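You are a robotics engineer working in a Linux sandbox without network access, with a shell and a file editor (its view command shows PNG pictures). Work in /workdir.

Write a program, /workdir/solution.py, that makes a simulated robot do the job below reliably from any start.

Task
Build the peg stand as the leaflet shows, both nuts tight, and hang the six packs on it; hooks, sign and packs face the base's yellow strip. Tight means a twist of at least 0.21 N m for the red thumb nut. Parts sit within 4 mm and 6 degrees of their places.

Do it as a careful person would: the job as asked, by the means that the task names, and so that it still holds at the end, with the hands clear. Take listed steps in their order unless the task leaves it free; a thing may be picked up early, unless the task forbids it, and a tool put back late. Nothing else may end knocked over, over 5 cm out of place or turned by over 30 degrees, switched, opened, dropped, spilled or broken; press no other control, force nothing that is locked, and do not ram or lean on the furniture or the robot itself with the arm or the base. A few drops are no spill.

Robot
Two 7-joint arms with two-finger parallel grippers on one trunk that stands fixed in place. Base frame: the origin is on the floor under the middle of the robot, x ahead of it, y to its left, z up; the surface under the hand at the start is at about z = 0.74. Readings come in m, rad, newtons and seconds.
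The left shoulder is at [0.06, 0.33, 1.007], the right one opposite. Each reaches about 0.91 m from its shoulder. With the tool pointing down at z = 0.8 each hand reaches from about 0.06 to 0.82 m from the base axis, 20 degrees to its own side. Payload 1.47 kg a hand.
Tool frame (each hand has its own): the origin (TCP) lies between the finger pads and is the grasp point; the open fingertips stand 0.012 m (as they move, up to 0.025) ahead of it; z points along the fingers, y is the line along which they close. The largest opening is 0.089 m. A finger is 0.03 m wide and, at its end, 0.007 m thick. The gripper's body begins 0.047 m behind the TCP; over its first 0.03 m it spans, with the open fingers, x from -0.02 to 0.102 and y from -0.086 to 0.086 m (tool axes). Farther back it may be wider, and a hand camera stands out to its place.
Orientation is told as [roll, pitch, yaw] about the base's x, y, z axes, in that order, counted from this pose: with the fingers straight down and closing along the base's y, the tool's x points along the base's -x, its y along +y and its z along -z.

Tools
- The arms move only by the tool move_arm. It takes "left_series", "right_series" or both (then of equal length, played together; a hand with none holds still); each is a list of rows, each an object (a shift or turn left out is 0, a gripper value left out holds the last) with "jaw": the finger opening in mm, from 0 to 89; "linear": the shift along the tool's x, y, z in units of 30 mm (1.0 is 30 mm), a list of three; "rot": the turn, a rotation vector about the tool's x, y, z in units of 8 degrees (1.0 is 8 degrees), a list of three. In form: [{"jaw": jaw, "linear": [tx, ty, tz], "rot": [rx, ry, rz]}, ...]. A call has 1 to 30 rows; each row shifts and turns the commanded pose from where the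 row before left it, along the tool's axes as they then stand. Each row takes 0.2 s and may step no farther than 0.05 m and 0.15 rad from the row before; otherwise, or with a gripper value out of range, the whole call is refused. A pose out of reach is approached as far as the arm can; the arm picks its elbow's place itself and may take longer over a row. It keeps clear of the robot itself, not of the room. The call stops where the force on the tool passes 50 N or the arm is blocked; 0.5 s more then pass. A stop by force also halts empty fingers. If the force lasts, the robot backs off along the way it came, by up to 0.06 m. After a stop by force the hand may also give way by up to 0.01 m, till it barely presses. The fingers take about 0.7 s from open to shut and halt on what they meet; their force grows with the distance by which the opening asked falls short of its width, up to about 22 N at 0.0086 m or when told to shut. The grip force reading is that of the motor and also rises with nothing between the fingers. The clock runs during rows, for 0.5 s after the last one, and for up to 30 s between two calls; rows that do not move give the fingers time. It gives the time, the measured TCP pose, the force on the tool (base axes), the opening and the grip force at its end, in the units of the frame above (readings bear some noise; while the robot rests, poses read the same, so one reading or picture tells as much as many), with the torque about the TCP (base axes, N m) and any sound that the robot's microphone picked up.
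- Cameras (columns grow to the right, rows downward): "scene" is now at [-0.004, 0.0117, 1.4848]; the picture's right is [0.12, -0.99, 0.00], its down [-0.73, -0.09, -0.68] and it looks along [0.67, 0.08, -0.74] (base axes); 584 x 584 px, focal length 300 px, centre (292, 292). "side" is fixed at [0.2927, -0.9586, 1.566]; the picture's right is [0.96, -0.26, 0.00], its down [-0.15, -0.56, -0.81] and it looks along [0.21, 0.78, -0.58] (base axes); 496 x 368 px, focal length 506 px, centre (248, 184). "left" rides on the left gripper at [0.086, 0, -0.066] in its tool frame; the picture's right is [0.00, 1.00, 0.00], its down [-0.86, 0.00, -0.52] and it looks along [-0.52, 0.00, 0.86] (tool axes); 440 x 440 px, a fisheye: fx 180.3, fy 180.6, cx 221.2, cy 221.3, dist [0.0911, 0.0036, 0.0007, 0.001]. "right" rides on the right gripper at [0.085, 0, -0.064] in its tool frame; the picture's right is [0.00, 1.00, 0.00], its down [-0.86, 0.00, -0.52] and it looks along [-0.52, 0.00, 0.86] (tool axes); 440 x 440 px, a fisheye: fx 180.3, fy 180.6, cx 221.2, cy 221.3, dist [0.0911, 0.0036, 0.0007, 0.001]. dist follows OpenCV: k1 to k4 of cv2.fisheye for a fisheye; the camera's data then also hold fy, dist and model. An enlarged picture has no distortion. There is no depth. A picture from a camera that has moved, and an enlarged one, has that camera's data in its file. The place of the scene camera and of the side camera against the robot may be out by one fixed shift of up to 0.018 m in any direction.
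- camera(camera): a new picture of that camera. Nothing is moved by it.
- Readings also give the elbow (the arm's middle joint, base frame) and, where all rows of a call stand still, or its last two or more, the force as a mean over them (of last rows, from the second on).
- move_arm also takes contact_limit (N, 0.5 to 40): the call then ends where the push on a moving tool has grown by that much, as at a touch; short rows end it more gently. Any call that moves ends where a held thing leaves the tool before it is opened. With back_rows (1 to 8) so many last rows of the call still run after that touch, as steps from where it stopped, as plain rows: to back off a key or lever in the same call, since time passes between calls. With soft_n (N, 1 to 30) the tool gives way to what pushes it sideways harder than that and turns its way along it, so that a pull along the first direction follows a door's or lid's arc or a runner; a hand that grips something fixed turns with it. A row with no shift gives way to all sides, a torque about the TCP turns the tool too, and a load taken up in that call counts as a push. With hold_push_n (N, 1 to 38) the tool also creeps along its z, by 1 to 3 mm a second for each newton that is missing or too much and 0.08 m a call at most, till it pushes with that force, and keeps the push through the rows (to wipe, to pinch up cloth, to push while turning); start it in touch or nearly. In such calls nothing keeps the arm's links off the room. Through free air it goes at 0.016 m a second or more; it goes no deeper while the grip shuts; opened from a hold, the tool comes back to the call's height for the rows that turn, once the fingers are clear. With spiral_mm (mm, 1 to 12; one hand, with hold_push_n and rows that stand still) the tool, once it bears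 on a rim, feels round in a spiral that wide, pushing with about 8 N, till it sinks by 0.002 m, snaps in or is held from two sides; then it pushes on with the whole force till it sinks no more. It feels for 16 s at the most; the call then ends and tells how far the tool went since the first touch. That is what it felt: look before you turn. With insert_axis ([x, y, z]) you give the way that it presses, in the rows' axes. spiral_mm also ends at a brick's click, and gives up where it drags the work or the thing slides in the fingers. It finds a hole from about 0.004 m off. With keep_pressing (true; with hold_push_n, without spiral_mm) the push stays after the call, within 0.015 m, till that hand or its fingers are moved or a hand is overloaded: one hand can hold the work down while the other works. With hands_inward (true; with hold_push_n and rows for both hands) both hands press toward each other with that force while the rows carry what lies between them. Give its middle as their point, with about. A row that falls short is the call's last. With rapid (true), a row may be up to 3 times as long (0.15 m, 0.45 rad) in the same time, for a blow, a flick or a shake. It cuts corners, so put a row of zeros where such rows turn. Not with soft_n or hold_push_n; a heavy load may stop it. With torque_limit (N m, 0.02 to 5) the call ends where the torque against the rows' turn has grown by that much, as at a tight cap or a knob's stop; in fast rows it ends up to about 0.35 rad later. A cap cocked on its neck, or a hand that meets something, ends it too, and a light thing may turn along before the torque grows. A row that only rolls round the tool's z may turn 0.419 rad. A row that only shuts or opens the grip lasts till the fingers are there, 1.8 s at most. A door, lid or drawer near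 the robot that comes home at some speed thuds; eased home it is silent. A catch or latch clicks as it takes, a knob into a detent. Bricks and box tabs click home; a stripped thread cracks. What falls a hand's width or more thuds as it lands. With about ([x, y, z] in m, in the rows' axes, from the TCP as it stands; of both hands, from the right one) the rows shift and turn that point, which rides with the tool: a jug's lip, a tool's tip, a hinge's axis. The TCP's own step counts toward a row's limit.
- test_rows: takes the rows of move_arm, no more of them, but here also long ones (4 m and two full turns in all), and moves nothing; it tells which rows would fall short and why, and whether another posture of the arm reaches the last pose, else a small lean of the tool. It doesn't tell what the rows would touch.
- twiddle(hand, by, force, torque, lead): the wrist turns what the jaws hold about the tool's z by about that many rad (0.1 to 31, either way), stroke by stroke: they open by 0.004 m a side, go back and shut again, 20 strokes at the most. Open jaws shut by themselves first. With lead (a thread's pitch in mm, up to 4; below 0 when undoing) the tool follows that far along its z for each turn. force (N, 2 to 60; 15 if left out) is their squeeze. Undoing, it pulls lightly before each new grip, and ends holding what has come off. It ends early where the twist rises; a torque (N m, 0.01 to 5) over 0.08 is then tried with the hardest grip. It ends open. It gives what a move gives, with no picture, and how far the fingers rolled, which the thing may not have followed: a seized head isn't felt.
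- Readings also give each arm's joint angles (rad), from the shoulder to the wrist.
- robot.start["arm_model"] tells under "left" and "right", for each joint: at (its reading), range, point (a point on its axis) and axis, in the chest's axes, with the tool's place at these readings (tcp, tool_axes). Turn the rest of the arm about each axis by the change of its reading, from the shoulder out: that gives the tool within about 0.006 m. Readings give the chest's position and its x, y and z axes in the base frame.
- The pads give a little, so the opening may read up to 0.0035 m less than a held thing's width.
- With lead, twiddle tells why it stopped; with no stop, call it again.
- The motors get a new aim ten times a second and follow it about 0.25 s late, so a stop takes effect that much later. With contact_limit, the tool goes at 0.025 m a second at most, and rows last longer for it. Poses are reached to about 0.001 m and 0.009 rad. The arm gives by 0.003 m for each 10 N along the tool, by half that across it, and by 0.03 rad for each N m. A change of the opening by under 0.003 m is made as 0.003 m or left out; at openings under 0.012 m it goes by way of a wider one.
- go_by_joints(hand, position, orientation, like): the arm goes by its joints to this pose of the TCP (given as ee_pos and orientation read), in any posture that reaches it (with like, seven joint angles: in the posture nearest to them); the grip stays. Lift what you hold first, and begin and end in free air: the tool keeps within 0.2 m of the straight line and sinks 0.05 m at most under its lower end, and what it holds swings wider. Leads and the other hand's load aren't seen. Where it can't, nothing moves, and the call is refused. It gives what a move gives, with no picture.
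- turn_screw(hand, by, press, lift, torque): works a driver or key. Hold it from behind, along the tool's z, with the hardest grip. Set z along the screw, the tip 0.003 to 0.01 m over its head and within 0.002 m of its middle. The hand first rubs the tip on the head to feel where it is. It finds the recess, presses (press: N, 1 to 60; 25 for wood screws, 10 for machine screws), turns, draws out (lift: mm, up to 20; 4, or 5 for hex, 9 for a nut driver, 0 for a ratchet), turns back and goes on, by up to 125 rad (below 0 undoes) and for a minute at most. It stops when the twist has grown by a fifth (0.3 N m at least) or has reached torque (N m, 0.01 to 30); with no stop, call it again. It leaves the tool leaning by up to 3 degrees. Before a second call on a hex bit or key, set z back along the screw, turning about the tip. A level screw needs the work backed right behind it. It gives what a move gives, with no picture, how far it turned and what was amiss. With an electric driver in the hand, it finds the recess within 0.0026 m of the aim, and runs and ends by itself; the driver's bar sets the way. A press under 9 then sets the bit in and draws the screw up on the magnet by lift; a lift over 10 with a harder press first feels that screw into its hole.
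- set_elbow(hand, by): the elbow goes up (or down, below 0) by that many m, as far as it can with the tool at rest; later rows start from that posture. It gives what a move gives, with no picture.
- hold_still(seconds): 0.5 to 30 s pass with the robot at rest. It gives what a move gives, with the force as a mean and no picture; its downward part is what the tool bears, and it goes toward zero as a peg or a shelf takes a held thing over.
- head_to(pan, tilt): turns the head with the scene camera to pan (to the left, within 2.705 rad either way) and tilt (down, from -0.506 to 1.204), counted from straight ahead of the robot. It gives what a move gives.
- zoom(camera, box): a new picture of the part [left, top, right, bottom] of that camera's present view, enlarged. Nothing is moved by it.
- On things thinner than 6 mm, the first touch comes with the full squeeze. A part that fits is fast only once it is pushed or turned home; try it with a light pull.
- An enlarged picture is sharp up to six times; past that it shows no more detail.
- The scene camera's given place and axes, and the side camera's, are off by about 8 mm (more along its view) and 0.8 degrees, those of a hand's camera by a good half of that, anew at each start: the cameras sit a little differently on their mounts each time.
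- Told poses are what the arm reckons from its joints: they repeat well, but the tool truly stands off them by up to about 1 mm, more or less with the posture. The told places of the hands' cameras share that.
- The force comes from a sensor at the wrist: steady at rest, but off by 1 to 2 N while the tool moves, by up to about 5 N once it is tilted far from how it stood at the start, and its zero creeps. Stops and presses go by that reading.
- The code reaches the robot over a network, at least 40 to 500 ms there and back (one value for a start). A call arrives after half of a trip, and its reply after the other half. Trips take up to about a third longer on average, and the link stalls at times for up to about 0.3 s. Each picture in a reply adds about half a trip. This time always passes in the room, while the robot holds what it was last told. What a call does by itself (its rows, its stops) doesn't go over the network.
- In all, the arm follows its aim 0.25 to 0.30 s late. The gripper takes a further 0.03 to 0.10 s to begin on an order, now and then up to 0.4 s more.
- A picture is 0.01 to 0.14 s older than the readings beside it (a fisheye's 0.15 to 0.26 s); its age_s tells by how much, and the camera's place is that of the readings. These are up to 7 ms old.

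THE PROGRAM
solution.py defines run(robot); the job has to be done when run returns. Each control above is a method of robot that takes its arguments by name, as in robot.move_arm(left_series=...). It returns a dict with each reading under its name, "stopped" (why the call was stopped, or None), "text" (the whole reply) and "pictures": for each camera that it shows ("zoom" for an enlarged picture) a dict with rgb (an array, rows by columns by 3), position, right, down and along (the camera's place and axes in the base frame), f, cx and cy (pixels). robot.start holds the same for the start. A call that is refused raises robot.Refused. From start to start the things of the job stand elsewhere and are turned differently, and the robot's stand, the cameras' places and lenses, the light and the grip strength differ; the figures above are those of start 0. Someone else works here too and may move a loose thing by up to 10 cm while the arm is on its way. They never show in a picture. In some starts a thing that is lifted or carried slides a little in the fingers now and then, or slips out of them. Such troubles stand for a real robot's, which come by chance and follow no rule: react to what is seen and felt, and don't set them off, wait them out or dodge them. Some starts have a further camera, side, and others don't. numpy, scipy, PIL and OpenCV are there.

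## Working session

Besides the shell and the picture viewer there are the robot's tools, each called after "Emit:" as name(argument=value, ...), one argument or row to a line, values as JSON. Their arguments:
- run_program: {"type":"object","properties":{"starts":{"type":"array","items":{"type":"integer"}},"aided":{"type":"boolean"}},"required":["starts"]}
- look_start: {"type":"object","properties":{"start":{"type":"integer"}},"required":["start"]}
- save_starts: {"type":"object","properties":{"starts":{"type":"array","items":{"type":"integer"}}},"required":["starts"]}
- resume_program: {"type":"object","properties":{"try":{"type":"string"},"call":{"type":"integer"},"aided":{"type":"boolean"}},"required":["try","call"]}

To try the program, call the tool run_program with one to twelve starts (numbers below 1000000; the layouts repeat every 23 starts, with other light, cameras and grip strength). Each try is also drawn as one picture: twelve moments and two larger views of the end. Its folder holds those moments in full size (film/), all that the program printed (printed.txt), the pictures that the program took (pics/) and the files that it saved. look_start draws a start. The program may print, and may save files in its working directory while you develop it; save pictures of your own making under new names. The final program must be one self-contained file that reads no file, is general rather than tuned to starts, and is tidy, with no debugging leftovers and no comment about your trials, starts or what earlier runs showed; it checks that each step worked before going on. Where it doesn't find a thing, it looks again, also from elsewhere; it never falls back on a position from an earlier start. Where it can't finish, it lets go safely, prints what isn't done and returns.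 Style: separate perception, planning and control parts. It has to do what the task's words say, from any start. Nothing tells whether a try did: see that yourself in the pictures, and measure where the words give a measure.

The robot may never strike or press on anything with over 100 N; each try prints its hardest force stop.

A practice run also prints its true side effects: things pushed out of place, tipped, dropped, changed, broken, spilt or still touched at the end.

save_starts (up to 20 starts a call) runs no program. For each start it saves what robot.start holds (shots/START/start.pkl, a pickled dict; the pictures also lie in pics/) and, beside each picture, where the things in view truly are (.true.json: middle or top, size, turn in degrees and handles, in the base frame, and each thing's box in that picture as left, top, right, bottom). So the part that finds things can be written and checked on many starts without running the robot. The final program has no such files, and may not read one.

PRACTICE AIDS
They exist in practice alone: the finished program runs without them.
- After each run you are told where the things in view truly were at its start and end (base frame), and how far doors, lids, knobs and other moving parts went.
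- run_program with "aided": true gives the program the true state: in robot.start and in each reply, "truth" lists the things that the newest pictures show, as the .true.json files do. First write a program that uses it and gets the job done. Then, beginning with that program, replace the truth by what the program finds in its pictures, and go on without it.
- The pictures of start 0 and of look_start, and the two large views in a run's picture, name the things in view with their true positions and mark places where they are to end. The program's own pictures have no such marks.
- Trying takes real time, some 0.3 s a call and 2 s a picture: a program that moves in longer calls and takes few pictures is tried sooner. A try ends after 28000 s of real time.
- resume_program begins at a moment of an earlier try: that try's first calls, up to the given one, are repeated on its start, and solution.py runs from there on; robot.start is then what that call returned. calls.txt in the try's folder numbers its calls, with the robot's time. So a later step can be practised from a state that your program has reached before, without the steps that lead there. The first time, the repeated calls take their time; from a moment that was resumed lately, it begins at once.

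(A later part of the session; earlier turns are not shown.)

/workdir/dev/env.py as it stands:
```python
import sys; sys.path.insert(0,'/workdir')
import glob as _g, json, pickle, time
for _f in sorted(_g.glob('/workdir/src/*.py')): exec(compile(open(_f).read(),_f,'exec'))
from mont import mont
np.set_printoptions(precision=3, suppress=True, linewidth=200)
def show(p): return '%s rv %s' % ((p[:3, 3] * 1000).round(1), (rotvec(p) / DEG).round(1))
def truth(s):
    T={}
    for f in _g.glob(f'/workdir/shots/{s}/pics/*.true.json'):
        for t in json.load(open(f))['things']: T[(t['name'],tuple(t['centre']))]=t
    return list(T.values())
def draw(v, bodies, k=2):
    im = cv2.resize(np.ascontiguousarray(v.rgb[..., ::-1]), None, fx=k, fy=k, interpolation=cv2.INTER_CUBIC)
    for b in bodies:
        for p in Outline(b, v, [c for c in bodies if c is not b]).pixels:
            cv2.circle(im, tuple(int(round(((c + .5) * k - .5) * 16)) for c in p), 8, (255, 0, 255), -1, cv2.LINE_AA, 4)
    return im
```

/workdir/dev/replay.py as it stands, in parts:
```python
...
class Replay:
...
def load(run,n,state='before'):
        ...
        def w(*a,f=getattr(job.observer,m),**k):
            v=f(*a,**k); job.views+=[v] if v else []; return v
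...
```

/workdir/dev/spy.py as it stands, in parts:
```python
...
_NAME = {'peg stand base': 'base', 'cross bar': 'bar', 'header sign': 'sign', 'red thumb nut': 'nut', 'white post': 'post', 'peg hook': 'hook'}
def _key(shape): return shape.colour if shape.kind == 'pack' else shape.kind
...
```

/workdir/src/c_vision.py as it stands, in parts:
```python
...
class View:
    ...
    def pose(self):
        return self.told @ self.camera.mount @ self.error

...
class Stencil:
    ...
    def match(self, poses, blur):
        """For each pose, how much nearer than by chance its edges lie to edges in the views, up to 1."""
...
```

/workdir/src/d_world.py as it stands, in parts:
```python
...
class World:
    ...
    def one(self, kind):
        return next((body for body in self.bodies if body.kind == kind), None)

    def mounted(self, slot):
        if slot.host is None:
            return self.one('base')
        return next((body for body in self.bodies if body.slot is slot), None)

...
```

```bash
cd /workdir; cat dev/replay.py; cat dev/t12.py; cat src/d_world.py
```

```text
exec(open('/workdir/dev/env.py').read())
exec(open('/workdir/dev/spy.py').read().split('_run, _Job')[0])
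def _un(p): return {**p,'rgb':cv2.imdecode(p['rgb'],1)}
class Replay:
    def __init__(s,start,pics): s.start,s.pics=start,list(pics)
    def zoom(s,**k): return {'pictures':{'zoom':_un(s.pics.pop(0))}}
    def camera(s,camera): return {'pictures':{camera:_un(s.pics.pop(0))}}
def rundir(n):
    n=str(n).split(':'); return sorted(_g.glob('/workdir/runs/%03d_start%s'%(int(n[0]),n[1] if len(n)>1 else '*')))[0]
def load(run,n,state='before'):
    d=rundir(run); f=_g.glob(d+'/o%04d_*.pkl'%n)[0] if isinstance(n,int) else sorted(_g.glob(d+'/o*_%s.pkl'%n))[0]
    rec=pickle.load(open(f,'rb')); st=pickle.load(open(d+'/start.pkl','rb')); st['pictures']={k:_un(p) for k,p in st['pictures'].items()}
    job=Job(Replay(st,rec['pics'])); job.rig.readings.update(rec[state]['readings']); restore(job,rec[state])
    if rec['overview']: job.observer.overview=View(job.observer.cameras['scene'],_un(rec['overview']))
    def un(a):
        if a[0]=='arm': return job.rig.arms[a[1]=='right']
        if a[0]=='slot': return STEPS[a[1]]
        if a[0]=='shape': return SHAPES.get(a[1]) or PACKS[a[1]]
        if a[0]=='body': return job.world.bodies[a[1]]
        if a[0]=='list': return [un(x) for x in a[1]]
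        if a[0]=='view':
            sc=[]
            for so,p in a[3]: sh=Shape('limb'); sh.solids=so; sc.append(Body(sh,p))
            return View(job.observer.cameras[a[1]],_un(a[2]),sc)
        return a[1]
    job.views=[]
    if 'table' in rec: job.observer.table=un(rec['table'])
    if 'complete' in rec: job.observer.complete_in=dict.fromkeys(PARTS,un(rec['complete']))
    for m in ('hand_view','scene_view','table_view'):
        def w(*a,f=getattr(job.observer,m),**k):
            v=f(*a,**k); job.views+=[v] if v else []; return v
        setattr(job.observer,m,w)
    job.args=[un(a) for a in rec['args']] if state=='before' else []; job.rec=rec; job.spy=Spy.__new__(Spy); job.spy.truth=rec['truth']
    if rec['method']=='study' and state=='before': job.views=list(job.args[2])
    job.redo=lambda: getattr(job.observer,rec['method'])(*job.args)
    return job
def state(run,n):
    d=rundir(run); s=pickle.load(open(d+'/s%04d.pkl'%n,'rb')); st=pickle.load(open(d+'/start.pkl','rb')); st['pictures']={k:_un(p) for k,p in st['pictures'].items()}
    job=Job(Replay(st,[])); job.rig.readings.update(s['readings']); restore(job,s); return job
if __name__=='__main__' and sys.argv[0].endswith('replay.py'):
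    ims=[]
    for n in sys.argv[2:]:
        job=load(sys.argv[1],int(n))
        try: print(job.rec['method'], type(job.redo()))
        except Mishap as m: print('mishap',m)
        ims+=[draw(v,job.world.bodies,1.4 if v.size[0]<500 else 1.06) for v in job.views]
    mont('/tmp/a.png',ims,3 if ims[0].shape[1]<700 else 1)
# nut aligns: goal vs where the nut truly ended; t12.py "runs" [code]
exec(open('/workdir/dev/replay.py').read().replace("__name__=='__main__'","False"))
import re
if len(sys.argv)>2: exec(sys.argv[2])
E=[]
for run in sys.argv[1].split():
  for f in sorted(_g.glob('/workdir/runs/%03d_*/log.txt'%int(run))):
    a='%s:%s'%(run,f.split('start')[1].split('/')[0]); L=open(f).read().split('\n')
    for i,l in enumerate(L):
        m=re.match(r' o(\d+) align .* nut e',l)
        if not m: continue
        job=load(a,int(m.group(1))); w=job.world; arm,slot=job.args
        try: goal=job.redo()
        except Exception as e: print(a,repr(e)); continue
        nom=w.one('base').pose@slot.pose
        # tool position after the twiddle tells where the stud is, in told coordinates
        nxt=next((k for k in L[i+1:i+14] if 'twiddle' in k or ' align ' in k),'')
        tool=arm.tool_for(goal@spin(EZ,0)); aim=goal[:3,3]-(arm.pose[:3,:3]@arm.offset[:3,3])
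        T=[t for t in job.rec['truth'] if t['name']=='white post']; t=min(T,key=lambda t:np.linalg.norm(np.array(t['centre'][:2])-nom[:2,3]),default=None)
        tn=min((t for t in job.rec['truth'] if 'nut' in t['name']),key=lambda t:np.linalg.norm(np.array(t['centre'])-arm.held.middle),default=None)
        ts=next((t for t in job.rec['truth'] if 'sign' in t['name']),None); tb=next((t for t in job.rec['truth'] if 'base' in t['name']),None)
        s=''
        if t and tn and tb:
            foot=apply(flat(*tb['centre'][:2],.74,yaw_of(w.one('base').pose)),slot.pose[:3,3])[:2]; stud=foot+(np.array(t['centre'][:2])-foot)*1.9
            rel=((goal[:2,3]-arm.held.middle[:2])-(stud-np.array(tn['centre'][:2])))*1000; old=rel+(nom[:2,3]-goal[:2,3])*1000; E.append(np.r_[old,rel]); s='err old %s new %s'%(old.round(1),rel.round(1))
        print(a,m.group(1),slot.name,'shift',((goal[:2,3]-nom[:2,3])*1000).round(1),s,'ok' if 'twiddle' in nxt else 'FAILED')
print(np.sqrt((np.array(E)**2).mean(0)))


# ---------------------------------------------------------------------------
# Perception: what stands where
# ---------------------------------------------------------------------------

FIXTURES = ('board', 'tray', 'leaflet')
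FLOORS = {'board': 12 * MM, 'tray': 4 * MM, 'base': SOCKET_FLOOR * MM}
HOMES = {'post': ('board', [mm(x, 80, 12) for x in (-45, 45)]),
         'hook': ('board', [mm(x, 0, 43) for x in (-60, 0, 60)]),
         'pack': ('tray', [mm(x, y, 4) for x, y in TRAY_PLACES])}
WORK_AREA = ((0.2, 0.95), (-0.6, 0.62))
SEARCH_AREA = ((0.2, -0.72), (0.92, 0.72))
CELL = 2.5 * MM
MAP_POINTS = grid(*WORK_AREA, CELL).reshape(len(np.arange(*WORK_AREA[0], CELL)), -1, 3)
FOUND = 0.5
TOLERANCE = 2.8
PERCHES = {'nut': ((3, 3, 10), 12), 'pack': ((15, 50, 12), 181)}  # how far off it still is on its stud or hook (mm, degrees)


class Mishap(Exception):
    """A step did not go as planned; the scene has to be looked at anew."""


class World:
    """What is known about the things on the table."""

    def __init__(self):
        self.bodies, self.last_seen, self.seatings = [], {}, collections.Counter()
        self.clutter = np.zeros(MAP_POINTS.shape[:2], np.uint8)

    def one(self, kind):
        return next((body for body in self.bodies if body.kind == kind), None)

    def mounted(self, slot):
        if slot.host is None:
            return self.one('base')
        return next((body for body in self.bodies if body.slot is slot), None)

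    def loose(self, shape):
        return [body for body in self.bodies if body.shape is shape and body.slot is None]

    def others(self, *left_out):
        return [body for body in self.bodies if body not in left_out]

    def forget(self, body):
        """Gives up a belief, but remembers where to look for the thing."""
        self.bodies, self.last_seen[body.shape] = self.others(body), body

    def lacks(self, shape):
        wanted = max(1, sum(slot.shape is shape for slot in STEPS))
        return wanted - sum(body.shape is shape for body in self.bodies)

    def put_base(self, pose):
        """Moves the base together with all that is mounted on it."""
        base = self.one('base')
        shift = pose @ inverse(base.pose)
        for body in self.bodies:
            if body is base or body.slot:
                body.pose = shift @ body.pose

    def goal(self, slot):
        """Where a slot's part belongs, going by its host."""
        return self.mounted(slot.host).pose @ inverse(slot.host.pose) @ slot.pose

    def install(self, part, slot):
        part.pose, part.slot = self.goal(slot), slot

    def put_frame(self, pose):
        """Puts all that the posts carry where it would be with the base at this pose."""
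        for body in self.bodies:
            if body.slot and body.kind != 'post':
                body.pose = pose @ body.slot.pose

    def misfit(self, part, slot):
        """How far a part's middle is from where it belongs, in the slot's axes, and how far it is turned."""
        goal = self.goal(slot)
        angle = min(gap(goal, twin)[1] for twin in part.shape.twins(part.pose))
        return apply(inverse(goal), part.middle) - part.shape.middle, lean_of(part.pose) if part.kind == 'nut' else angle

    def sits(self, part, slot, tolerance=TOLERANCE):
        """Whether a part is within so many mm of its place; the more often it was seated, the less is asked."""
        offset, angle = self.misfit(part, slot)
        tolerance += 0.5 * max(self.seatings[slot] - 1, 0) ** 2
        weights = (0.5, 1, 0.5) if part.kind == 'pack' else (1, 1, 0.7)
        return np.linalg.norm(offset * weights) < tolerance * MM and angle < tolerance * 1.7 * DEG

    def perched(self, slot):
        """The loose nut or pack that is already on the slot's stud or hook, if there is one."""
        for part in self.loose(slot.shape) if slot.shape.kind in PERCHES else ():
            (offset, angle), (reach, turned) = self.misfit(part, slot), PERCHES[part.kind]
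            if np.all(np.abs(offset) / MM < reach) and angle < turned * DEG:
                return part
        return None

    def rigid(self, *kinds):
        """The mounted parts of these kinds as one body in the base's frame; and all other bodies."""
        slots = [slot for slot in STEPS if slot.shape.kind in kinds and self.mounted(slot)]
        shape = Shape('stand')
        for slot in slots:
            shape.include(slot.shape, slot.pose[:3, 3])
        return Body(shape, self.one('base').pose), self.others(*map(self.mounted, slots))

    def homes(self, shape):
        """The places in which a part of this kind is supplied."""
        kind, places = HOMES.get(shape.kind, (None, ()))
        holder = self.one(kind)
        if holder is None:
            return []
        return [holder.pose @ place @ spin(EZ, math.pi * k) for place in places for k in range(holder.shape.folds)]

    def on_floor(self, points):
        """The points set onto the table, or onto the board, tray or base where these cover it."""
        points = np.array(points)
        points[:, 2] = TABLE_Z
        for body in self.bodies:
            if body.kind in FLOORS:
                local = apply(inverse(body.pose), points)[:, :2]
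                low, high = body.shape.solids[0, :, :2]
                points[np.all((local > low) & (local < high), 1), 2] += FLOORS[body.kind]
        return points

    def room_map(self, bodies):
        """For each cell of the table, how far it lies from these bodies, from clutter and from the table's rim."""
        taken = self.clutter.copy()
        for box in (box for body in bodies for box in body.corners.reshape(-1, 8, 3)):
            cv2.fillConvexPoly(taken, cv2.convexHull(np.stack(cells(box)[::-1], 1).astype(np.int32)), 1)
        return cv2.distanceTransform(1 - taken, cv2.DIST_L2, 5) * CELL


def cells(points):
    """The rows and columns of the table's map in which the points lie."""
    index = np.rint((points[..., :2] - MAP_POINTS[0, 0, :2]) / CELL).astype(int)
    return tuple(np.moveaxis(np.clip(index, 0, np.array(MAP_POINTS.shape[:2]) - 1), -1, 0))


class Survey:
    """Brings the world up to date from a picture of much of the table."""

    def __init__(self, world, view):
        self.world, self.view = world, view

    def discover(self):
        """Looks for all things but the nuts, which are too small for it; the large things first."""
        for kind in ('base', *FIXTURES):
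            self.seek(SHAPES[kind])
        for at_home, shape in itertools.product((True, True, False), PARTS):
            if shape.kind not in ('hook', 'nut') or at_home:
                self.seek(shape, at_home)

    def update(self):
        """Follows things that have shifted a little, and forgets those that are gone from their places."""
        world = self.world
        for body in [body for body in world.bodies if body.slot is None and self.exposed(body) > 0.5]:
            seen, merit = locate(body.shape, body.pose, [self.view], world.others(body), 7)
            shifted = merit > FOUND and np.abs(seen.corners - body.corners).max() > 5 * MM and body.kind != 'nut'
            if body.kind == 'base' and (shifted or merit < FOUND):
                world.put_base(seen.pose if shifted else self.base_anew())
            elif merit < 0.7 * FOUND:
                world.forget(body)
            elif shifted:
                body.pose = seen.pose
        if [kind for kind in FIXTURES if self.seek(SHAPES[kind]) and kind != 'leaflet']:
            for shape in PARTS:
                self.seek(shape, at_home=True)

    def base_anew(self):
        """Where the base is found when it is looked for all over the table."""
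        rest = World()
        rest.bodies = [body for body in self.world.bodies if body.kind != 'base' and body.slot is None]
        Survey(rest, self.view).seek(SHAPES['base'])
        return (rest.one('base') or self.world.one('base')).pose

    def exposed(self, body):
        """The share of a body that the picture should show."""
        points = apply(body.pose, body.shape.points[::4])
        screens = self.world.others(body) + self.view.screens
        return np.mean(self.view.shows(self.view.project(points))
                       & ~hidden(points, self.view.pose[:3, 3], screens, -MM))

    def seek(self, shape, at_home=False):
        """Adds missing things of a shape, from where they are supplied or from anywhere. Gives how many."""
        lacking, rough = self.world.lacks(shape), not at_home and shape.radius > 0.1
        guesses = [] if lacking <= 0 else self.homes(shape) if at_home else self.votes(shape)
        found = [locate(shape, guess, [self.view], self.world.bodies, 20 if rough else 9, rough=rough)
                 for guess in guesses if self.has_room(Body(shape, guess), 12 * MM)]
        for body, merit in sorted(found, key=lambda pair: 0.08 * min(lean_of(pair[0].pose), 1) - pair[1]):
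            if merit > FOUND and self.world.lacks(shape) > 0 and self.has_room(body, 6 * MM):
                self.world.bodies.append(body)
        return lacking - self.world.lacks(shape)

    def has_room(self, body, overlap):
        """Whether the body could be there without sticking in another thing."""
        others = [other for other in self.world.bodies if (body.kind, other.kind) != ('post', 'board')]
        return body.clearance(others) > -overlap and all(
            np.linalg.norm(other.middle - body.middle) > 0.015 for other in others)

    def homes(self, shape):
        homes = self.world.homes(shape)
        if shape.kind != 'pack':
            return homes
        return [home for home in homes if likeness(shape, home, [self.view], self.world.bodies)[0] > 0.2]

    def votes(self, shape):
        large = shape.kind in FIXTURES or shape.kind == 'base'
        xs, ys = WORK_AREA
        places = grid((xs[0], xs[1] + 0.2 * large), ys, (12 if large else 6) * MM)
        claims = [body for body in self.world.bodies if body.kind not in FLOORS or body.shape.colour == shape.colour]
        poses = vote(shape, self.view, places if large else self.world.on_floor(places), shape.rests,
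                     silhouettes(self.view, claims + self.view.screens), 4 if large else 8)
        return poses + [pose @ spin(EZ, math.pi) for pose in poses[:1] if shape.kind == 'sign']

    def clues(self, shape, changed=0.0):
        """Points over which the picture shows the shape's colour unexplained, or newly; the clearest first."""
        view, world = self.view, self.world
        known = silhouettes(view, [body for body in world.bodies if body.kind not in FLOORS])
        known = cv2.dilate(known.astype(np.float32), np.ones((7, 7), np.uint8))
        signs = changed * (1 - 0.75 * known) + 0.3 * (1 - known) * (shape.colour != 'steel')
        signs *= view.colour(shape.colour) * ~silhouettes(view, view.screens)
        eye, axes = view.pose[:3, 3], view.pose[:3, :3]
        size = shape.radius * view.f * -axes[2, 2] / (eye[2] - TABLE_Z)
        signs = cv2.GaussianBlur(signs.astype(np.float32), (0, 0), 0.5 * size, borderType=cv2.BORDER_CONSTANT)
        for _ in range(20):
            _, clearness, _, pixel = cv2.minMaxLoc(signs)
            sight = axes @ np.r_[(pixel - view.centre) / view.f, 1]
            ray = eye + np.outer((np.arange(TABLE_Z, TABLE_Z + 0.22, 0.002) - eye[2]) / min(sight[2], -0.01), sight)
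            cv2.circle(signs, pixel, int(1.5 * size), 0, -1)
            if clearness > 0.02 and np.all((ray[0, :2] > SEARCH_AREA[0]) & (ray[0, :2] < SEARCH_AREA[1])):
                floor = ray[np.argmax(ray[:, 2] >= world.on_floor(ray)[:, 2])]
                top = ray[np.argmin(hidden(ray, eye, world.bodies, 0.0))]
                yield from [floor, top] if top[2] > floor[2] + 0.03 else [floor]

    def map_clutter(self):
        """Marks the cells that are not bare table, though no known thing covers them, and all before its edge."""
        pixels = self.view.project(MAP_POINTS)
        known = cv2.dilate(silhouettes(self.view, self.world.bodies).astype(np.uint8), np.ones((15, 15), np.uint8))
        clutter = self.view.sample(pixels, self.view.colour('table') + known) < 0.5
        clutter = cv2.morphologyEx(clutter.astype(np.uint8), cv2.MORPH_OPEN, np.ones((2, 2), np.uint8))
        middle = np.abs(MAP_POINTS[0, :, 1]) < 0.25
        nearest = min(cells(body.corners)[0].min() for body in self.world.bodies)
        edge = max(np.flatnonzero(clutter[:nearest, middle].mean(1) > 0.4), default=0)
        clutter[:edge + 3] = clutter[-1] = clutter[:, [0, -1]] = 1
        self.world.clutter = clutter
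```

```bash
cd /workdir; cat src/c_vision.py
```

```text
# ---------------------------------------------------------------------------
# Perception: pictures and fitting of shapes to their edges
# ---------------------------------------------------------------------------

HUES = {'red': (1, 13, 0.45), 'wood': (30, 12, 0.28), 'yellow': (53, 11, 0.5),  # hue, its spread, least saturation
        'green': (128, 24, 0.33), 'blue': (220, 22, 0.36), 'pink': (335, 14, 0.24)}
DIRECTIONS = 8
WOBBLE = {'post': 1.0, 'hook': 2.5, 'pack': 2.0, 'nut': 9.0, 'leaflet': 2.0}


class Camera:
    """What has been learnt about a camera: the correction of its told pose and its reading of the grey table."""

    def __init__(self, name):
        self.name, self.mount, self.grey = name, np.eye(4), np.full(3, 125.0)


def ramp(values, level, width):
    return np.clip((values - level) / width + 0.5, 0, 1)


def picture_pose(picture):
    axes = np.column_stack([picture[k] for k in ('right', 'down', 'along')])
    return frame(picture['position'], turn(rotvec(axes)))


class View:
    """One pinhole picture. `screens` are the parts of the robot that may hide things in it."""

    def __init__(self, camera, picture, screens=()):
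        self.camera, self.screens = camera, list(screens)
        self.rgb = np.asarray(picture['rgb'], np.uint8)
        self.smooth = cv2.GaussianBlur(self.rgb.astype(np.float32), (0, 0), 0.8)
        self.told = picture_pose(picture)
        self.f = picture['f']
        self.centre = np.array([picture['cx'], picture['cy']]) - 0.5
        self.size = np.array(self.rgb.shape[1::-1])
        self.error = np.eye(4)
        self._colours = {}

    @property
    def pose(self):
        return self.told @ self.camera.mount @ self.error

    def project(self, points):
        points = np.asarray(points)
        x, y, z = apply(inverse(self.pose), points.reshape(-1, 3)).T
        scale = self.f / np.maximum(z, 1e-3)
        return np.stack([x * scale + self.centre[0], y * scale + self.centre[1]], 1).reshape(*points.shape[:-1], 2)

    def shows(self, pixels, margin=2):
        (u, v), (right, bottom) = np.moveaxis(pixels, -1, 0), self.size - 1 - margin
        return (u >= margin) & (v >= margin) & (u < right) & (v < bottom)

    def sample(self, pixels, image=None):
        image = self.smooth if image is None else image
        listed = pixels.reshape(-1, 2).astype(np.float32)
        padded = np.vstack([listed, np.zeros((-len(listed) % 256 + 256, 2), np.float32)])
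        values = cv2.remap(image, padded.reshape(-1, 256, 2), None, cv2.INTER_LINEAR,
                           borderMode=cv2.BORDER_REPLICATE)
        values = values.reshape((-1,) + image.shape[2:])[:len(listed)]
        return values.reshape(pixels.shape[:-1] + image.shape[2:])

    def hsv(self):
        return cv2.split(cv2.cvtColor((self.smooth / self.camera.grey).astype(np.float32), cv2.COLOR_RGB2HSV))

    def colour(self, name):
        """A picture of how clearly each pixel has the named colour, from 0 to 1."""
        if name not in self._colours:
            hue, saturation, value = self.hsv
            dull = 1 - ramp(saturation, 0.24, 0.1)
            if name in HUES:
                middle, width, least = HUES[name]
                off = np.abs((hue - middle + 180) % 360 - 180)
                share = (1 - ramp(off, width, 6)) * ramp(saturation, least, 0.12) * ramp(value, 0.2, 0.1)
            elif name == 'tinted':
                share = 1 - dull
            elif name == 'goods':
                share = np.max([self.colour(colour) for colour in COLOURS], 0)
            elif name == 'white':
                share = dull * ramp(value, 1.17, 0.25)
            elif name == 'steel':
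                share = dull * ramp(value, 0.45, 0.15)
            elif name == 'black':
                share = (1 - ramp(saturation, 0.4, 0.15)) * (1 - ramp(value, 0.6, 0.15))
            else:
                share = dull * ramp(value, 0.62, 0.1) * (1 - ramp(value, 1.35, 0.2))
            self._colours[name] = share.astype(np.float32)
        return self._colours[name]

    def edge_distances(self):
        """For each of the edge directions, how far each pixel lies from an edge that runs that way."""
        shade = cv2.GaussianBlur(400 * np.log(self.smooth + 40), (0, 0), 0.8)
        across, down = (cv2.Sobel(shade, cv2.CV_32F, *order) for order in ((1, 0), (0, 1)))
        edges = cv2.Canny(across.astype(np.int16), down.astype(np.int16), 35, 70, L2gradient=True) > 0
        angle = np.angle(((across + 1j * down) ** 2).sum(2)) / (2 * math.pi) * DIRECTIONS
        return [cv2.distanceTransform(np.uint8(~edges | (np.cos((angle - k) * 2 * math.pi / DIRECTIONS) < 0.75)),
                                      cv2.DIST_L2, 3) for k in range(DIRECTIONS)]

    def changes(self, earlier):
        """How clearly each pixel differs from an earlier view of the same part of the scene, from 0 to 1."""
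        return ramp(np.abs(np.log((self.smooth + 12) / (earlier.smooth + 12))).max(2), 0.17, 0.14)


def hidden(points, eye, bodies, grow):
    """Which points have one of the bodies between them and the eye."""
    blocked = np.zeros(len(points), bool)
    sight = eye - points
    for body in bodies:
        to_middle = body.middle - points
        share = np.clip((to_middle * sight).sum(1) / (sight ** 2).sum(1), 0, 1)
        if not np.any(np.linalg.norm(to_middle - share[:, None] * sight, axis=1) < body.shape.radius + MM):
            continue
        to_local = inverse(body.pose)
        start = apply(to_local, points)[:, None]
        way = apply(to_local, eye) - start
        way[np.abs(way) < 1e-9] = 1e-9
        near = (body.shape.solids[:, 0] - grow - start) / way
        far = (body.shape.solids[:, 1] + grow - start) / way
        enter, leave = np.minimum(near, far).max(2), np.maximum(near, far).min(2)
        blocked |= ((enter < leave) & (leave > 0) & (enter < 1)).any(1)
    return blocked


class Outline:
    """The edge points of a body that a view should show, with their normals in the picture."""

    def __init__(self, body, view, others=(), margin=3):
        shape, eye = body.shape, view.pose[:3, 3]
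        sideways = np.cross(shape.tangents, apply(inverse(body.pose), eye) - shape.points)
        sideways /= np.linalg.norm(sideways, axis=1, keepdims=True) + 1e-12
        local = shape.points + shape.radii[:, None] * sideways
        world = apply(body.pose, local)
        pixels = view.project(world)
        depth = (world - eye) @ view.pose[:3, 2]
        along = view.project(apply(body.pose, local + 0.1 * MM * shape.tangents)) - pixels
        length = np.linalg.norm(along, axis=1) + 1e-12
        keep = np.flatnonzero(view.shows(pixels, margin) & (depth > 0.02)
                              & (length * depth / view.f > 0.025 * MM))
        keep = keep[~hidden(world[keep], eye, [body], -0.2 * MM)]
        keep = keep[~hidden(world[keep], eye, others, -0.3 * MM)]
        keep = keep[~hidden(world[keep], eye, view.screens, 0.0)]
        self.view, self.index = view, keep
        self.local, self.pixels, self.depth = local[keep], pixels[keep], depth[keep]
        self.normals = along[keep][:, ::-1] * (1, -1) / length[keep, None]

        self.scale = view.f / np.median(self.depth) if len(keep) else 0.0

    def jacobians(self, pose):
        """How the points move along their normals (px) with a twist of the body and of the camera."""
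        to_camera = inverse(self.view.pose) @ pose
        seen = apply(to_camera, self.local)
        pull = np.c_[self.normals, -(self.normals * seen[:, :2]).sum(1) / seen[:, 2]] * self.view.f / seen[:, 2:]
        own = pull @ to_camera[:3, :3]
        return np.c_[own, np.cross(self.local, own)], -np.c_[pull, np.cross(seen, pull)]

    def profiles(self, span):
        """The colour's slope, and how clear an edge that makes, at each pixel within span along the normals."""
        steps = np.arange(-span - 1, span + 2.0)
        lanes = self.normals[:, ::-1] * (1, -1)
        spots = self.pixels[:, None] + steps[None, :, None] * self.normals[:, None]
        colour = sum(self.view.sample(spots + k * lanes[:, None]) for k in (-1.5, 0, 1.5)) / 3
        slope = np.linalg.norm(colour[:, 2:] - colour[:, :-2], axis=2)
        return slope, slope / (slope + 6 + 0.1 * colour[:, 1:-1].mean(2))

    def find_edges(self, reach):
        """Offset along each normal to the likeliest edge within reach (px), and its clarity."""
        span = int(math.ceil(reach)) + 1
        steps = np.arange(-span, span + 1.0)
        slope, clarity = self.profiles(span)
        peak = (slope[:, 1:-1] >= slope[:, :-2]) & (slope[:, 1:-1] > slope[:, 2:])
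        merit = peak * clarity[:, 1:-1] ** 2 * np.exp(-(steps[1:-1] / (reach + 0.5)) ** 2)
        best, rows = merit.argmax(1) + 1, np.arange(len(slope))
        low, top, high = (slope[rows, best + k] for k in (-1, 0, 1))
        offset = steps[best] + np.clip(0.5 * (high - low) / (2 * top - low - high + 1e-6), -1, 1)
        return offset, ramp(clarity[rows, best], 0.5, 0.4) * (merit.max(1) > 0)


def play(x=0.0, y=0.0, z=0.0, roll=0.0, pitch=0.0, yaw=0.0, about=UP):
    """How far a pose may be off (mm, degrees) along and about the axes of a frame, as columns of twists."""
    twists = np.kron(np.eye(2), about[:3, :3])
    twists[:3, 3:] = np.cross(about[:3, 3], about[:3, :3].T).T
    return twists * (x * MM, y * MM, z * MM, roll * DEG, pitch * DEG, yaw * DEG)


def level_play(body, side, height=0.0):
    """Play of a thing that lies or stands somewhere and may be off sideways by so many mm."""
    yaw, lean = min(side * MM / body.shape.radius / DEG, 12), WOBBLE.get(body.kind, 0.0)
    return play(side, side, height, lean, lean, yaw, frame(body.shape.middle, body.pose[:3, :3].T))


MOUNT_PLAY = play(6, 6, 10, 0.8, 0.8, 0.8)
VIEW_PLAY = play(0.4, 0.4, 0.4, 0.05, 0.05, 0.05)


def fit(bodies, plays, views, others=(), cameras=(), reach=(1.5, 1.0, 0.6, 0.5), view_play=VIEW_PLAY):
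    """Moves the bodies, the views and the mounts of the given cameras until the edges match.

    Each is drawn toward its pose at the call, as loosely as its play allows. `reach` is how far edges
    are sought in each round (mm). Gives for each body the share of its edges that was found.
    """
    slots = ([(body, 'pose') for body in bodies] + [(view, 'error') for view in views]
             + [(camera, 'mount') for camera in cameras])
    plays = list(plays) + [view_play] * len(views) + [MOUNT_PLAY] * len(cameras)
    anchors = [body.pose for body in bodies] + [np.eye(4)] * (len(slots) - len(bodies))
    state = np.concatenate([np.linalg.pinv(p) @ twist_between(anchor, getattr(*slot))
                            for p, anchor, slot in zip(plays, anchors, slots)])
    support = np.zeros((len(bodies), 2))
    for metres in np.array(reach) * MM:
        blocks = []
        support[:] = 0
        for (i, body), (j, view) in itertools.product(enumerate(bodies), enumerate(views, len(bodies))):
            line = Outline(body, view, [b for b in list(bodies) + list(others) if b is not body])
            if len(line.index) < 4:
                continue
            pixels = max(metres * line.scale, 1.5)
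            offset, clarity = line.find_edges(pixels)
            by_body, by_camera = line.jacobians(body.pose)
            columns = [(i, by_body), (j, by_camera)]
            columns += [(k, by_camera) for k, slot in enumerate(slots) if slot[0] is view.camera]
            jacobian = np.zeros((len(offset), len(state)))
            for k, part in columns:
                jacobian[:, 6 * k:6 * k + 6] = part @ plays[k]
            weight = clarity / (0.25 + (0.15 * MM * line.scale) ** 2) * min(1.0, 40 / len(offset))
            blocks.append((jacobian, offset, weight, np.full(len(offset), max(pixels / 3, 0.6))))
            found = (clarity > 0.25) & (np.abs(offset) < max(1.3, 0.5 * MM * line.scale))
            support[i] += found.sum(), len(found)
        if not blocks:
            break
        jacobian, offset, weight, spread = (np.concatenate(part) for part in zip(*blocks))
        step = np.zeros(len(state))
        for widen in (2.0, 1.4, 1.0, 1.0):
            robust = weight / (1 + ((offset - jacobian @ step) / (widen * spread)) ** 2) ** 2
            normal = jacobian.T @ (jacobian * robust[:, None]) + np.eye(len(state))
            step = np.linalg.solve(normal, jacobian.T @ (robust * offset) - state)
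        state += step
        for slot, p, part in zip(slots, plays, step.reshape(-1, 6)):
            setattr(*slot, nudged(getattr(*slot), p @ part))
    return support[:, 0] / np.maximum(support[:, 1], 12)


def likeness(shape, poses, views, others=None):
    """How well the colours in the views agree with the shape at each pose, up to 1.

    With `others`, marks that they or the robot hide at the first pose are left out.
    """
    poses = np.reshape(poses, (-1, 4, 4)).astype(np.float32)
    colours, points, weights, faces, other_faces = (np.array(column) for column in zip(*shape.marks))
    always = ~faces.any(1)
    signed = np.column_stack([np.maximum(weights, 0), np.maximum(-weights, 0)])
    found, sought = np.zeros((2, len(poses), 2))
    for view, first in itertools.product(views, range(0, len(poses), 4000)):
        part = slice(first, first + 4000)
        axes, places = poses[part, :3, :3], poses[part, :3, 3]
        pixels = view.project(points @ axes.swapaxes(1, 2) + places[:, None])
        to_eye = np.einsum('nij,ni->nj', axes, view.pose[:3, 3] - places) - shape.middle
        counted = view.shows(pixels) & (always | ((to_eye @ faces.T > 0) != (to_eye @ other_faces.T > 0)))
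        if others is not None:
            counted &= ~hidden(apply(poses[0], points), view.pose[:3, 3], list(others) + view.screens, -MM)
        shown = np.zeros(counted.shape)
        for name in set(colours):
            shown[:, colours == name] = view.sample(pixels[:, colours == name], view.colour(name))
        found[part] += (shown * counted) @ signed
        sought[part] += counted @ signed
    return found / np.maximum(sought, 0.3 * signed.sum(0) + 1e-9) @ (1.0, -0.8)


SCATTER = np.vstack([np.zeros(6), np.random.default_rng(0).uniform(-1, 1, (2500, 6))])


def snap(body, freedom, views, others=(), rounds=3):
    """Tries poses all over the freedom, then ever closer round the best, and moves the body there."""
    others = [b for b in others if b is not body]
    for shrink in 0.4 ** np.arange(rounds):
        twists = shrink * SCATTER @ freedom.T
        merit, total = np.zeros(len(twists)), 1e-9
        for view in views:
            line = Outline(body, view, others)
            if len(line.index) < 4:
                continue
            moves = twists @ line.jacobians(body.pose)[0].T
            span = int(min(np.abs(moves).max(), 120)) + 2
            blur = max(moves.std() / 6, 1.0)
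            profile = ramp(line.profiles(span)[1], 0.5, 0.4).astype(np.float32)
            profile = cv2.dilate(profile, np.ones((1, 2 * int(blur / 2) + 1), np.uint8))
            profile = cv2.GaussianBlur(profile, (2 * int(1.5 * blur) + 1, 1), blur / 2)
            columns = np.clip(np.rint(moves).astype(int) + span, 0, 2 * span)
            merit += profile[np.arange(len(profile)), columns].sum(1)
            total += len(profile)
        poses = nudged(body.pose, twists)
        merit = merit / total - 0.01 * shrink * (SCATTER ** 2) @ freedom.any(0)
        best = np.argsort(-merit)[:400]
        body.pose = poses[best[np.argmax(merit[best] + 0.5 * likeness(body.shape, poses[best], views, others))]]


def refine(body, freedom, views, others):
    """Moves a body within the freedom to where it matches the views best. Gives its pose."""
    snap(body, freedom, views, others)
    fit([body], [freedom / 3], views, [b for b in others if b is not body], reach=(0.6, 0.5), view_play=play())
    return body.pose


def reconsider(body, near, far, views, others, margin, drops=(0.0,)):
    """Moves a body within the far play, but only to where it matches clearly better than within the near one.

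    The far play is tried from as many starts as there are drops (m) below the body's pose.
    """
    others = [other for other in others if other is not body]
    believed, rivals = body.at(body.pose), [body.at(raised(body.pose, -drop)) for drop in drops]
    for rival in rivals:
        snap(rival, far, views, others)
    support, *supports = (fit([each], [near], views, others, view_play=play())[0] for each in (believed, *rivals))
    if max(supports) > support + margin:
        body.pose = rivals[np.argmax(supports)].pose


def learn_grey(views, points):
    """Sets the camera's grey from the dull colours at these points of the table."""
    pixels = [view.project(points) for view in views]
    colours = np.vstack([view.sample(p[view.shows(p)]) for view, p in zip(views, pixels)])
    colours = colours[np.ptp(colours, axis=1) < 0.25 * colours.max(1)]
    order = np.argsort(colours.sum(1))
    views[0].camera.grey = np.median(colours[order[len(order) // 2:len(order) * 3 // 4]], axis=0)


def grid(xs, ys, step):
    x, y = np.meshgrid(np.arange(*xs, step), np.arange(*ys, step), indexing='ij')
    return np.stack([x.ravel(), y.ravel(), np.full(x.size, TABLE_Z)], 1)


def vote(shape, view, places, rests, claimed, count):
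    """The likeliest distinct poses of a shape that rests at one of the places, but not in claimed pixels."""
    main = np.array([mark.point for mark in shape.marks if mark.weight > 0 and mark.colour == shape.colour])
    free = view.colour(shape.colour) * ~claimed
    steps = 4 * int(np.clip(shape.radius / 0.007, 4, 24))
    poses = [np.zeros((0, 4, 4))]
    size = 1 + 2 * int(0.4 * np.ptp(main, axis=0).max() * view.f / np.linalg.norm(view.pose[:3, 3] - places.mean(0)))
    around = cv2.blur(free, (size, size))
    for rest in rests:
        repeats = shape.folds if abs(rest[2, 2]) > 0.99 else 1
        near = places[view.sample(view.project(places + apply(rest, main).mean(0) * EZ), around) > 0.03]
        for yaw in np.arange(steps // repeats) * 2 * math.pi / steps:
            turned = spin(EZ, yaw) @ rest
            pixels = view.project(near[:, None] + apply(turned, main[np.linspace(0, len(main) - 1, 7).astype(int)]))
            likely = near[(view.sample(pixels, free) * view.shows(pixels)).mean(1) > 0.45]
            poses.append(moved(np.tile(turned, (len(likely), 1, 1)), likely))
    poses = np.concatenate(poses)
    merit, chosen = likeness(shape, poses, [view]) + 0.12 * (poses[:, 2, 2] > 0.99), []
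    middles = poses[:, :3, :3] @ shape.middle + poses[:, :3, 3]
    while len(chosen) < count and len(poses) and merit.max() > 0.2:
        best = merit.argmax()
        chosen.append(poses[best])
        alike = np.einsum('nij,ij->n', poses[:, :3, :3], poses[best, :3, :3]) > 2.4
        merit[alike & (np.linalg.norm(middles - middles[best], axis=1) < 0.025)] = 0
    return chosen


def silhouettes(view, bodies):
    """The pixels that the bodies cover."""
    mask = np.zeros(view.rgb.shape[:2], np.uint8)
    for body in bodies:
        corners = apply(body.pose, body.shape.corners()).reshape(-1, 8, 3)
        for box in corners[((corners - view.pose[:3, 3]) @ view.pose[:3, 2]).min(1) > 0.01]:
            cv2.fillConvexPoly(mask, cv2.convexHull(np.rint(view.project(box)).astype(np.int32)), 1)
    return mask > 0


def locate(shape, guess, views, others, side, height=0.0, rough=False):
    """A body of this shape fitted to the views near the guess, and how well it matches them, up to 1."""
    body = Body(shape, guess)
    if rough:
        snap(body, level_play(body, side, height), views, others, rounds=1)
    snap(body, level_play(body, side, height), views, others)
    support = fit([body], [level_play(body, side / 2, height / 2)], views, others, view_play=play())[0]
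    merit = support if shape.colour == 'steel' else (support + 2 * likeness(shape, body.pose, views, others)[0]) / 3
    return body.at(shape.levelled(body.pose)), max(merit, support) if shape.kind == 'post' else merit


def free_play(shape, shift):
    """Play in all six ways that moves the shape's ends by about so many mm."""
    extent = np.ptp(shape.corners(), axis=0)
    angles = np.minimum(2.5 * shift * MM / np.sqrt((extent ** 2).sum() - extent ** 2) / DEG, 20)
    return play(shift, shift, shift, *angles, frame(shape.middle))


class Stencil:
    """Compares very many poses of a shape at once with the edges in some views."""

    def __init__(self, shape, views, point, random):
        picks = random.permutation(len(shape.points))[:80]
        self.views, self.point = views, point
        self.points, self.tangents, self.radii = (
            column[picks].T.astype(np.float32) for column in (shape.points, shape.tangents, shape.radii))
        self.sides = Rotation.random(150, random_state=random).apply(EZ)
        self.in_sight = np.array([(self.radii != 0) | ~hidden(shape.points[picks], side, [Body(shape, UP)], -0.2 * MM)
                                  for side in self.sides])

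    def match(self, poses, blur):
        """For each pose, how much nearer than by chance its edges lie to edges in the views, up to 1."""
        found, sought = np.zeros((2, len(poses)))
        for view in self.views:
            spread = max(blur * view.f / np.linalg.norm(view.pose[:3, 3] - self.point), 1.0)
            maps = [np.exp(-(distance / spread) ** 2) for distance in view.edge_distances]
            maps = np.array([near - 0.6 * cv2.blur(near, (int(6 * spread) + 9,) * 2) for near in maps])
            for first in range(0, len(poses), 3000):
                part = slice(first, first + 3000)
                seen = (inverse(view.pose) @ poses[part]).astype(np.float32)
                x, y, z = (seen[:, :3, :3] @ self.points + seen[:, :3, 3:]).swapaxes(0, 1)
                dx, dy, dz = (seen[:, :3, :3] @ self.tangents).swapaxes(0, 1)
                du, dv = dx - x / z * dz, dy - y / z * dz
                length = np.hypot(du, dv) + 1e-6
                u = (x - dv / length * self.radii) / z * view.f + view.centre[0]
                v = (y + du / length * self.radii) / z * view.f + view.centre[1]
                way = np.rint(np.arctan2(du, -dv) * (DIRECTIONS / math.pi)).astype(int) % DIRECTIONS
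                side = (-np.einsum('nij,ni->nj', seen[:, :3, :3], seen[:, :3, 3]) @ self.sides.T).argmax(1)
                weight = self.in_sight[side] * np.minimum(length, 1)
                pixels = (np.clip(c + 0.5, 0, size - 1).astype(int) for c, size in zip((v, u), view.size[::-1]))
                found[part] += (maps[(way, *pixels)] * weight).sum(1)
                sought[part] += weight.sum(1)
        return found / (sought + 1e-9)


def scatter(shape, point, sight, random, count=250000):
    """Random poses of a thing that is seen along a line over a point of the floor; flat ones more often."""
    axes = Rotation.random(count, random_state=random).as_matrix()
    half_height = np.abs(axes[:, 2]) @ np.ptp(shape.corners(), axis=0) / 2
    heights = 0.8 * half_height + random.uniform(-0.015, 0.025, count)
    aside = random.normal(size=(count, 3)) * (1, 1, 0) * (4 * MM + shape.radius / 5)
    poses = np.tile(np.eye(4), (count, 1, 1))
    poses[:, :3, :3] = axes
    poses[:, :3, 3] = point + heights[:, None] * sight / sight[2] + aside - axes @ shape.middle
    return poses[random.random(count) < 0.1 + half_height.min() / half_height]


def any_pose(shape, views, point, others, novelty, random, guesses=()):
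    """Finds a thing that lies anyhow near a point: random poses climb toward the best match.

    `novelty` rates points by how much the scene has changed there, and the guesses are tried as well.
    Gives the body and its merit.
    """
    stencil = Stencil(shape, views, point, random)
    inner = random.permutation([mark.point for mark in shape.marks if mark.weight > 0])[:16]

    def merits(poses, blur):
        fresh = novelty(inner @ poses[:, :3, :3].swapaxes(1, 2) + poses[:, None, :3, 3]).mean(1)
        return 2 * stencil.match(poses, blur) + 0.5 * likeness(shape, poses, views) + 0.3 * fresh

    def sunk(poses, allowed):
        return np.maximum(-separation(poses, shape.solids, others + [TABLE], MM) - allowed, 0)

    poses = scatter(shape, point, unit(views[0].pose[:3, 3] - point), random)
    poses = poses[np.argsort(-merits(poses, 2 * MM + shape.radius / 14))]
    shifts = np.geomspace(2 + shape.radius / MM / 16, 0.8, 5)
    for keep, brood, shift in zip((2500, 1000, 300, 100, 40), (20, 30, 60, 100, 150), shifts):
        twists = random.normal(size=(keep, brood, 6)) * random.random((keep, brood, 1))
        twists[:, 0] = 0
        young = nudged(poses[:keep, None], twists @ free_play(shape, 1.3 * shift).T)
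        merit = merits(young.reshape(-1, 4, 4), shift * MM).reshape(keep, brood)
        poses = young[np.arange(keep), merit.argmax(1)]
        poses = poses[np.argsort(30 * sunk(poses, (2 + shift) * MM) - merit.max(1))]
    found = []
    for pose in [*guesses, *poses]:
        if len(found) < 8 and all(np.abs(apply(pose - body.pose, inner)).max() > 3 * MM for body, _ in found):
            body = Body(shape, pose)
            support = fit([body], [free_play(shape, 1.5)], views, others, view_play=play())[0]
            colour = support if shape.colour == 'steel' else likeness(shape, body.pose, views, others)[0]
            found.append((body, (2 * support + colour) / 3 - 20 * sunk(body.pose, 2 * MM)[0]))
    body, merit = found[np.argmax([merit + 0.06 * (k < len(guesses)) for k, (_, merit) in enumerate(found)])]
    return body.at(shape.levelled(body.pose)), merit
```

```bash
cd /workdir; cat > dev/t13.py <<'E'
# pack aligns: hook estimate minus truth, relative to held pack's error, in stand axes; t13.py "runs" [code]
exec(open('/workdir/dev/replay.py').read().replace("__name__=='__main__'","False"))
import re
if len(sys.argv)>2: exec(sys.argv[2])
def terr(job,b):
    ts=[t for t in job.rec['truth'] if _NAME.get(t['name'], t['name'].split()[0])==_key(b.shape)]
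    t=min(ts,key=lambda t:np.linalg.norm(b.middle-t['centre'])); return (b.middle-t['centre'])@job.world.one('base').pose[:3,:3]*1000
E=[]
for run in sys.argv[1].split():
  for f in sorted(_g.glob('/workdir/runs/%03d_*/log.txt'%int(run.split(':')[0]))):
    a='%s:%s'%(run.split(':')[0],f.split('start')[1].split('/')[0]); L=open(f).read().split('\n')
    if ':' in run and a!=run: continue
    for i,l in enumerate(L):
        m=re.match(r' o(\d+) align .* (green|pink|blue) e',l)
        if not m: continue
        job=load(a,int(m.group(1))); w=job.world; arm,slot=job.args
        try:
            b0=terr(job,w.one('bar')); goal=job.redo(); e=[terr(job,b) for b in (w.one('base'),w.one('bar'),w.mounted(slot.host),arm.held)]
        except Exception as e: print(a,repr(e)); continue
        E.append(np.r_[b0,e[1],e[2]-e[3]])
        if not os.environ.get('Q'): print(a,m.group(1),slot.name[:10],'base',e[0][:2],'bar before',b0[:2],'after',e[1][:2],'hook',e[2],'pack',e[3],'rel',e[2]-e[3])
print('rms',np.sqrt((np.array(E)**2).mean(0)),'max',np.abs(E).max(0))
E
time python3 dev/t13.py "27"
```

```text
Traceback (most recent call last):
  File "/workdir/dev/t13.py", line 21, in <module>
    if not os.environ.get('Q'): print(a,m.group(1),slot.name[:10],'base',e[0][:2],'bar before',b0[:2],'after',e[1][:2],'hook',e[2],'pack',e[3],'rel',e[2]-e[3])
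           ^^
NameError: name 'os' is not defined. Did you forget to import 'os'?

real	0m2.277s
user	0m3.408s
sys	0m0.192s
```

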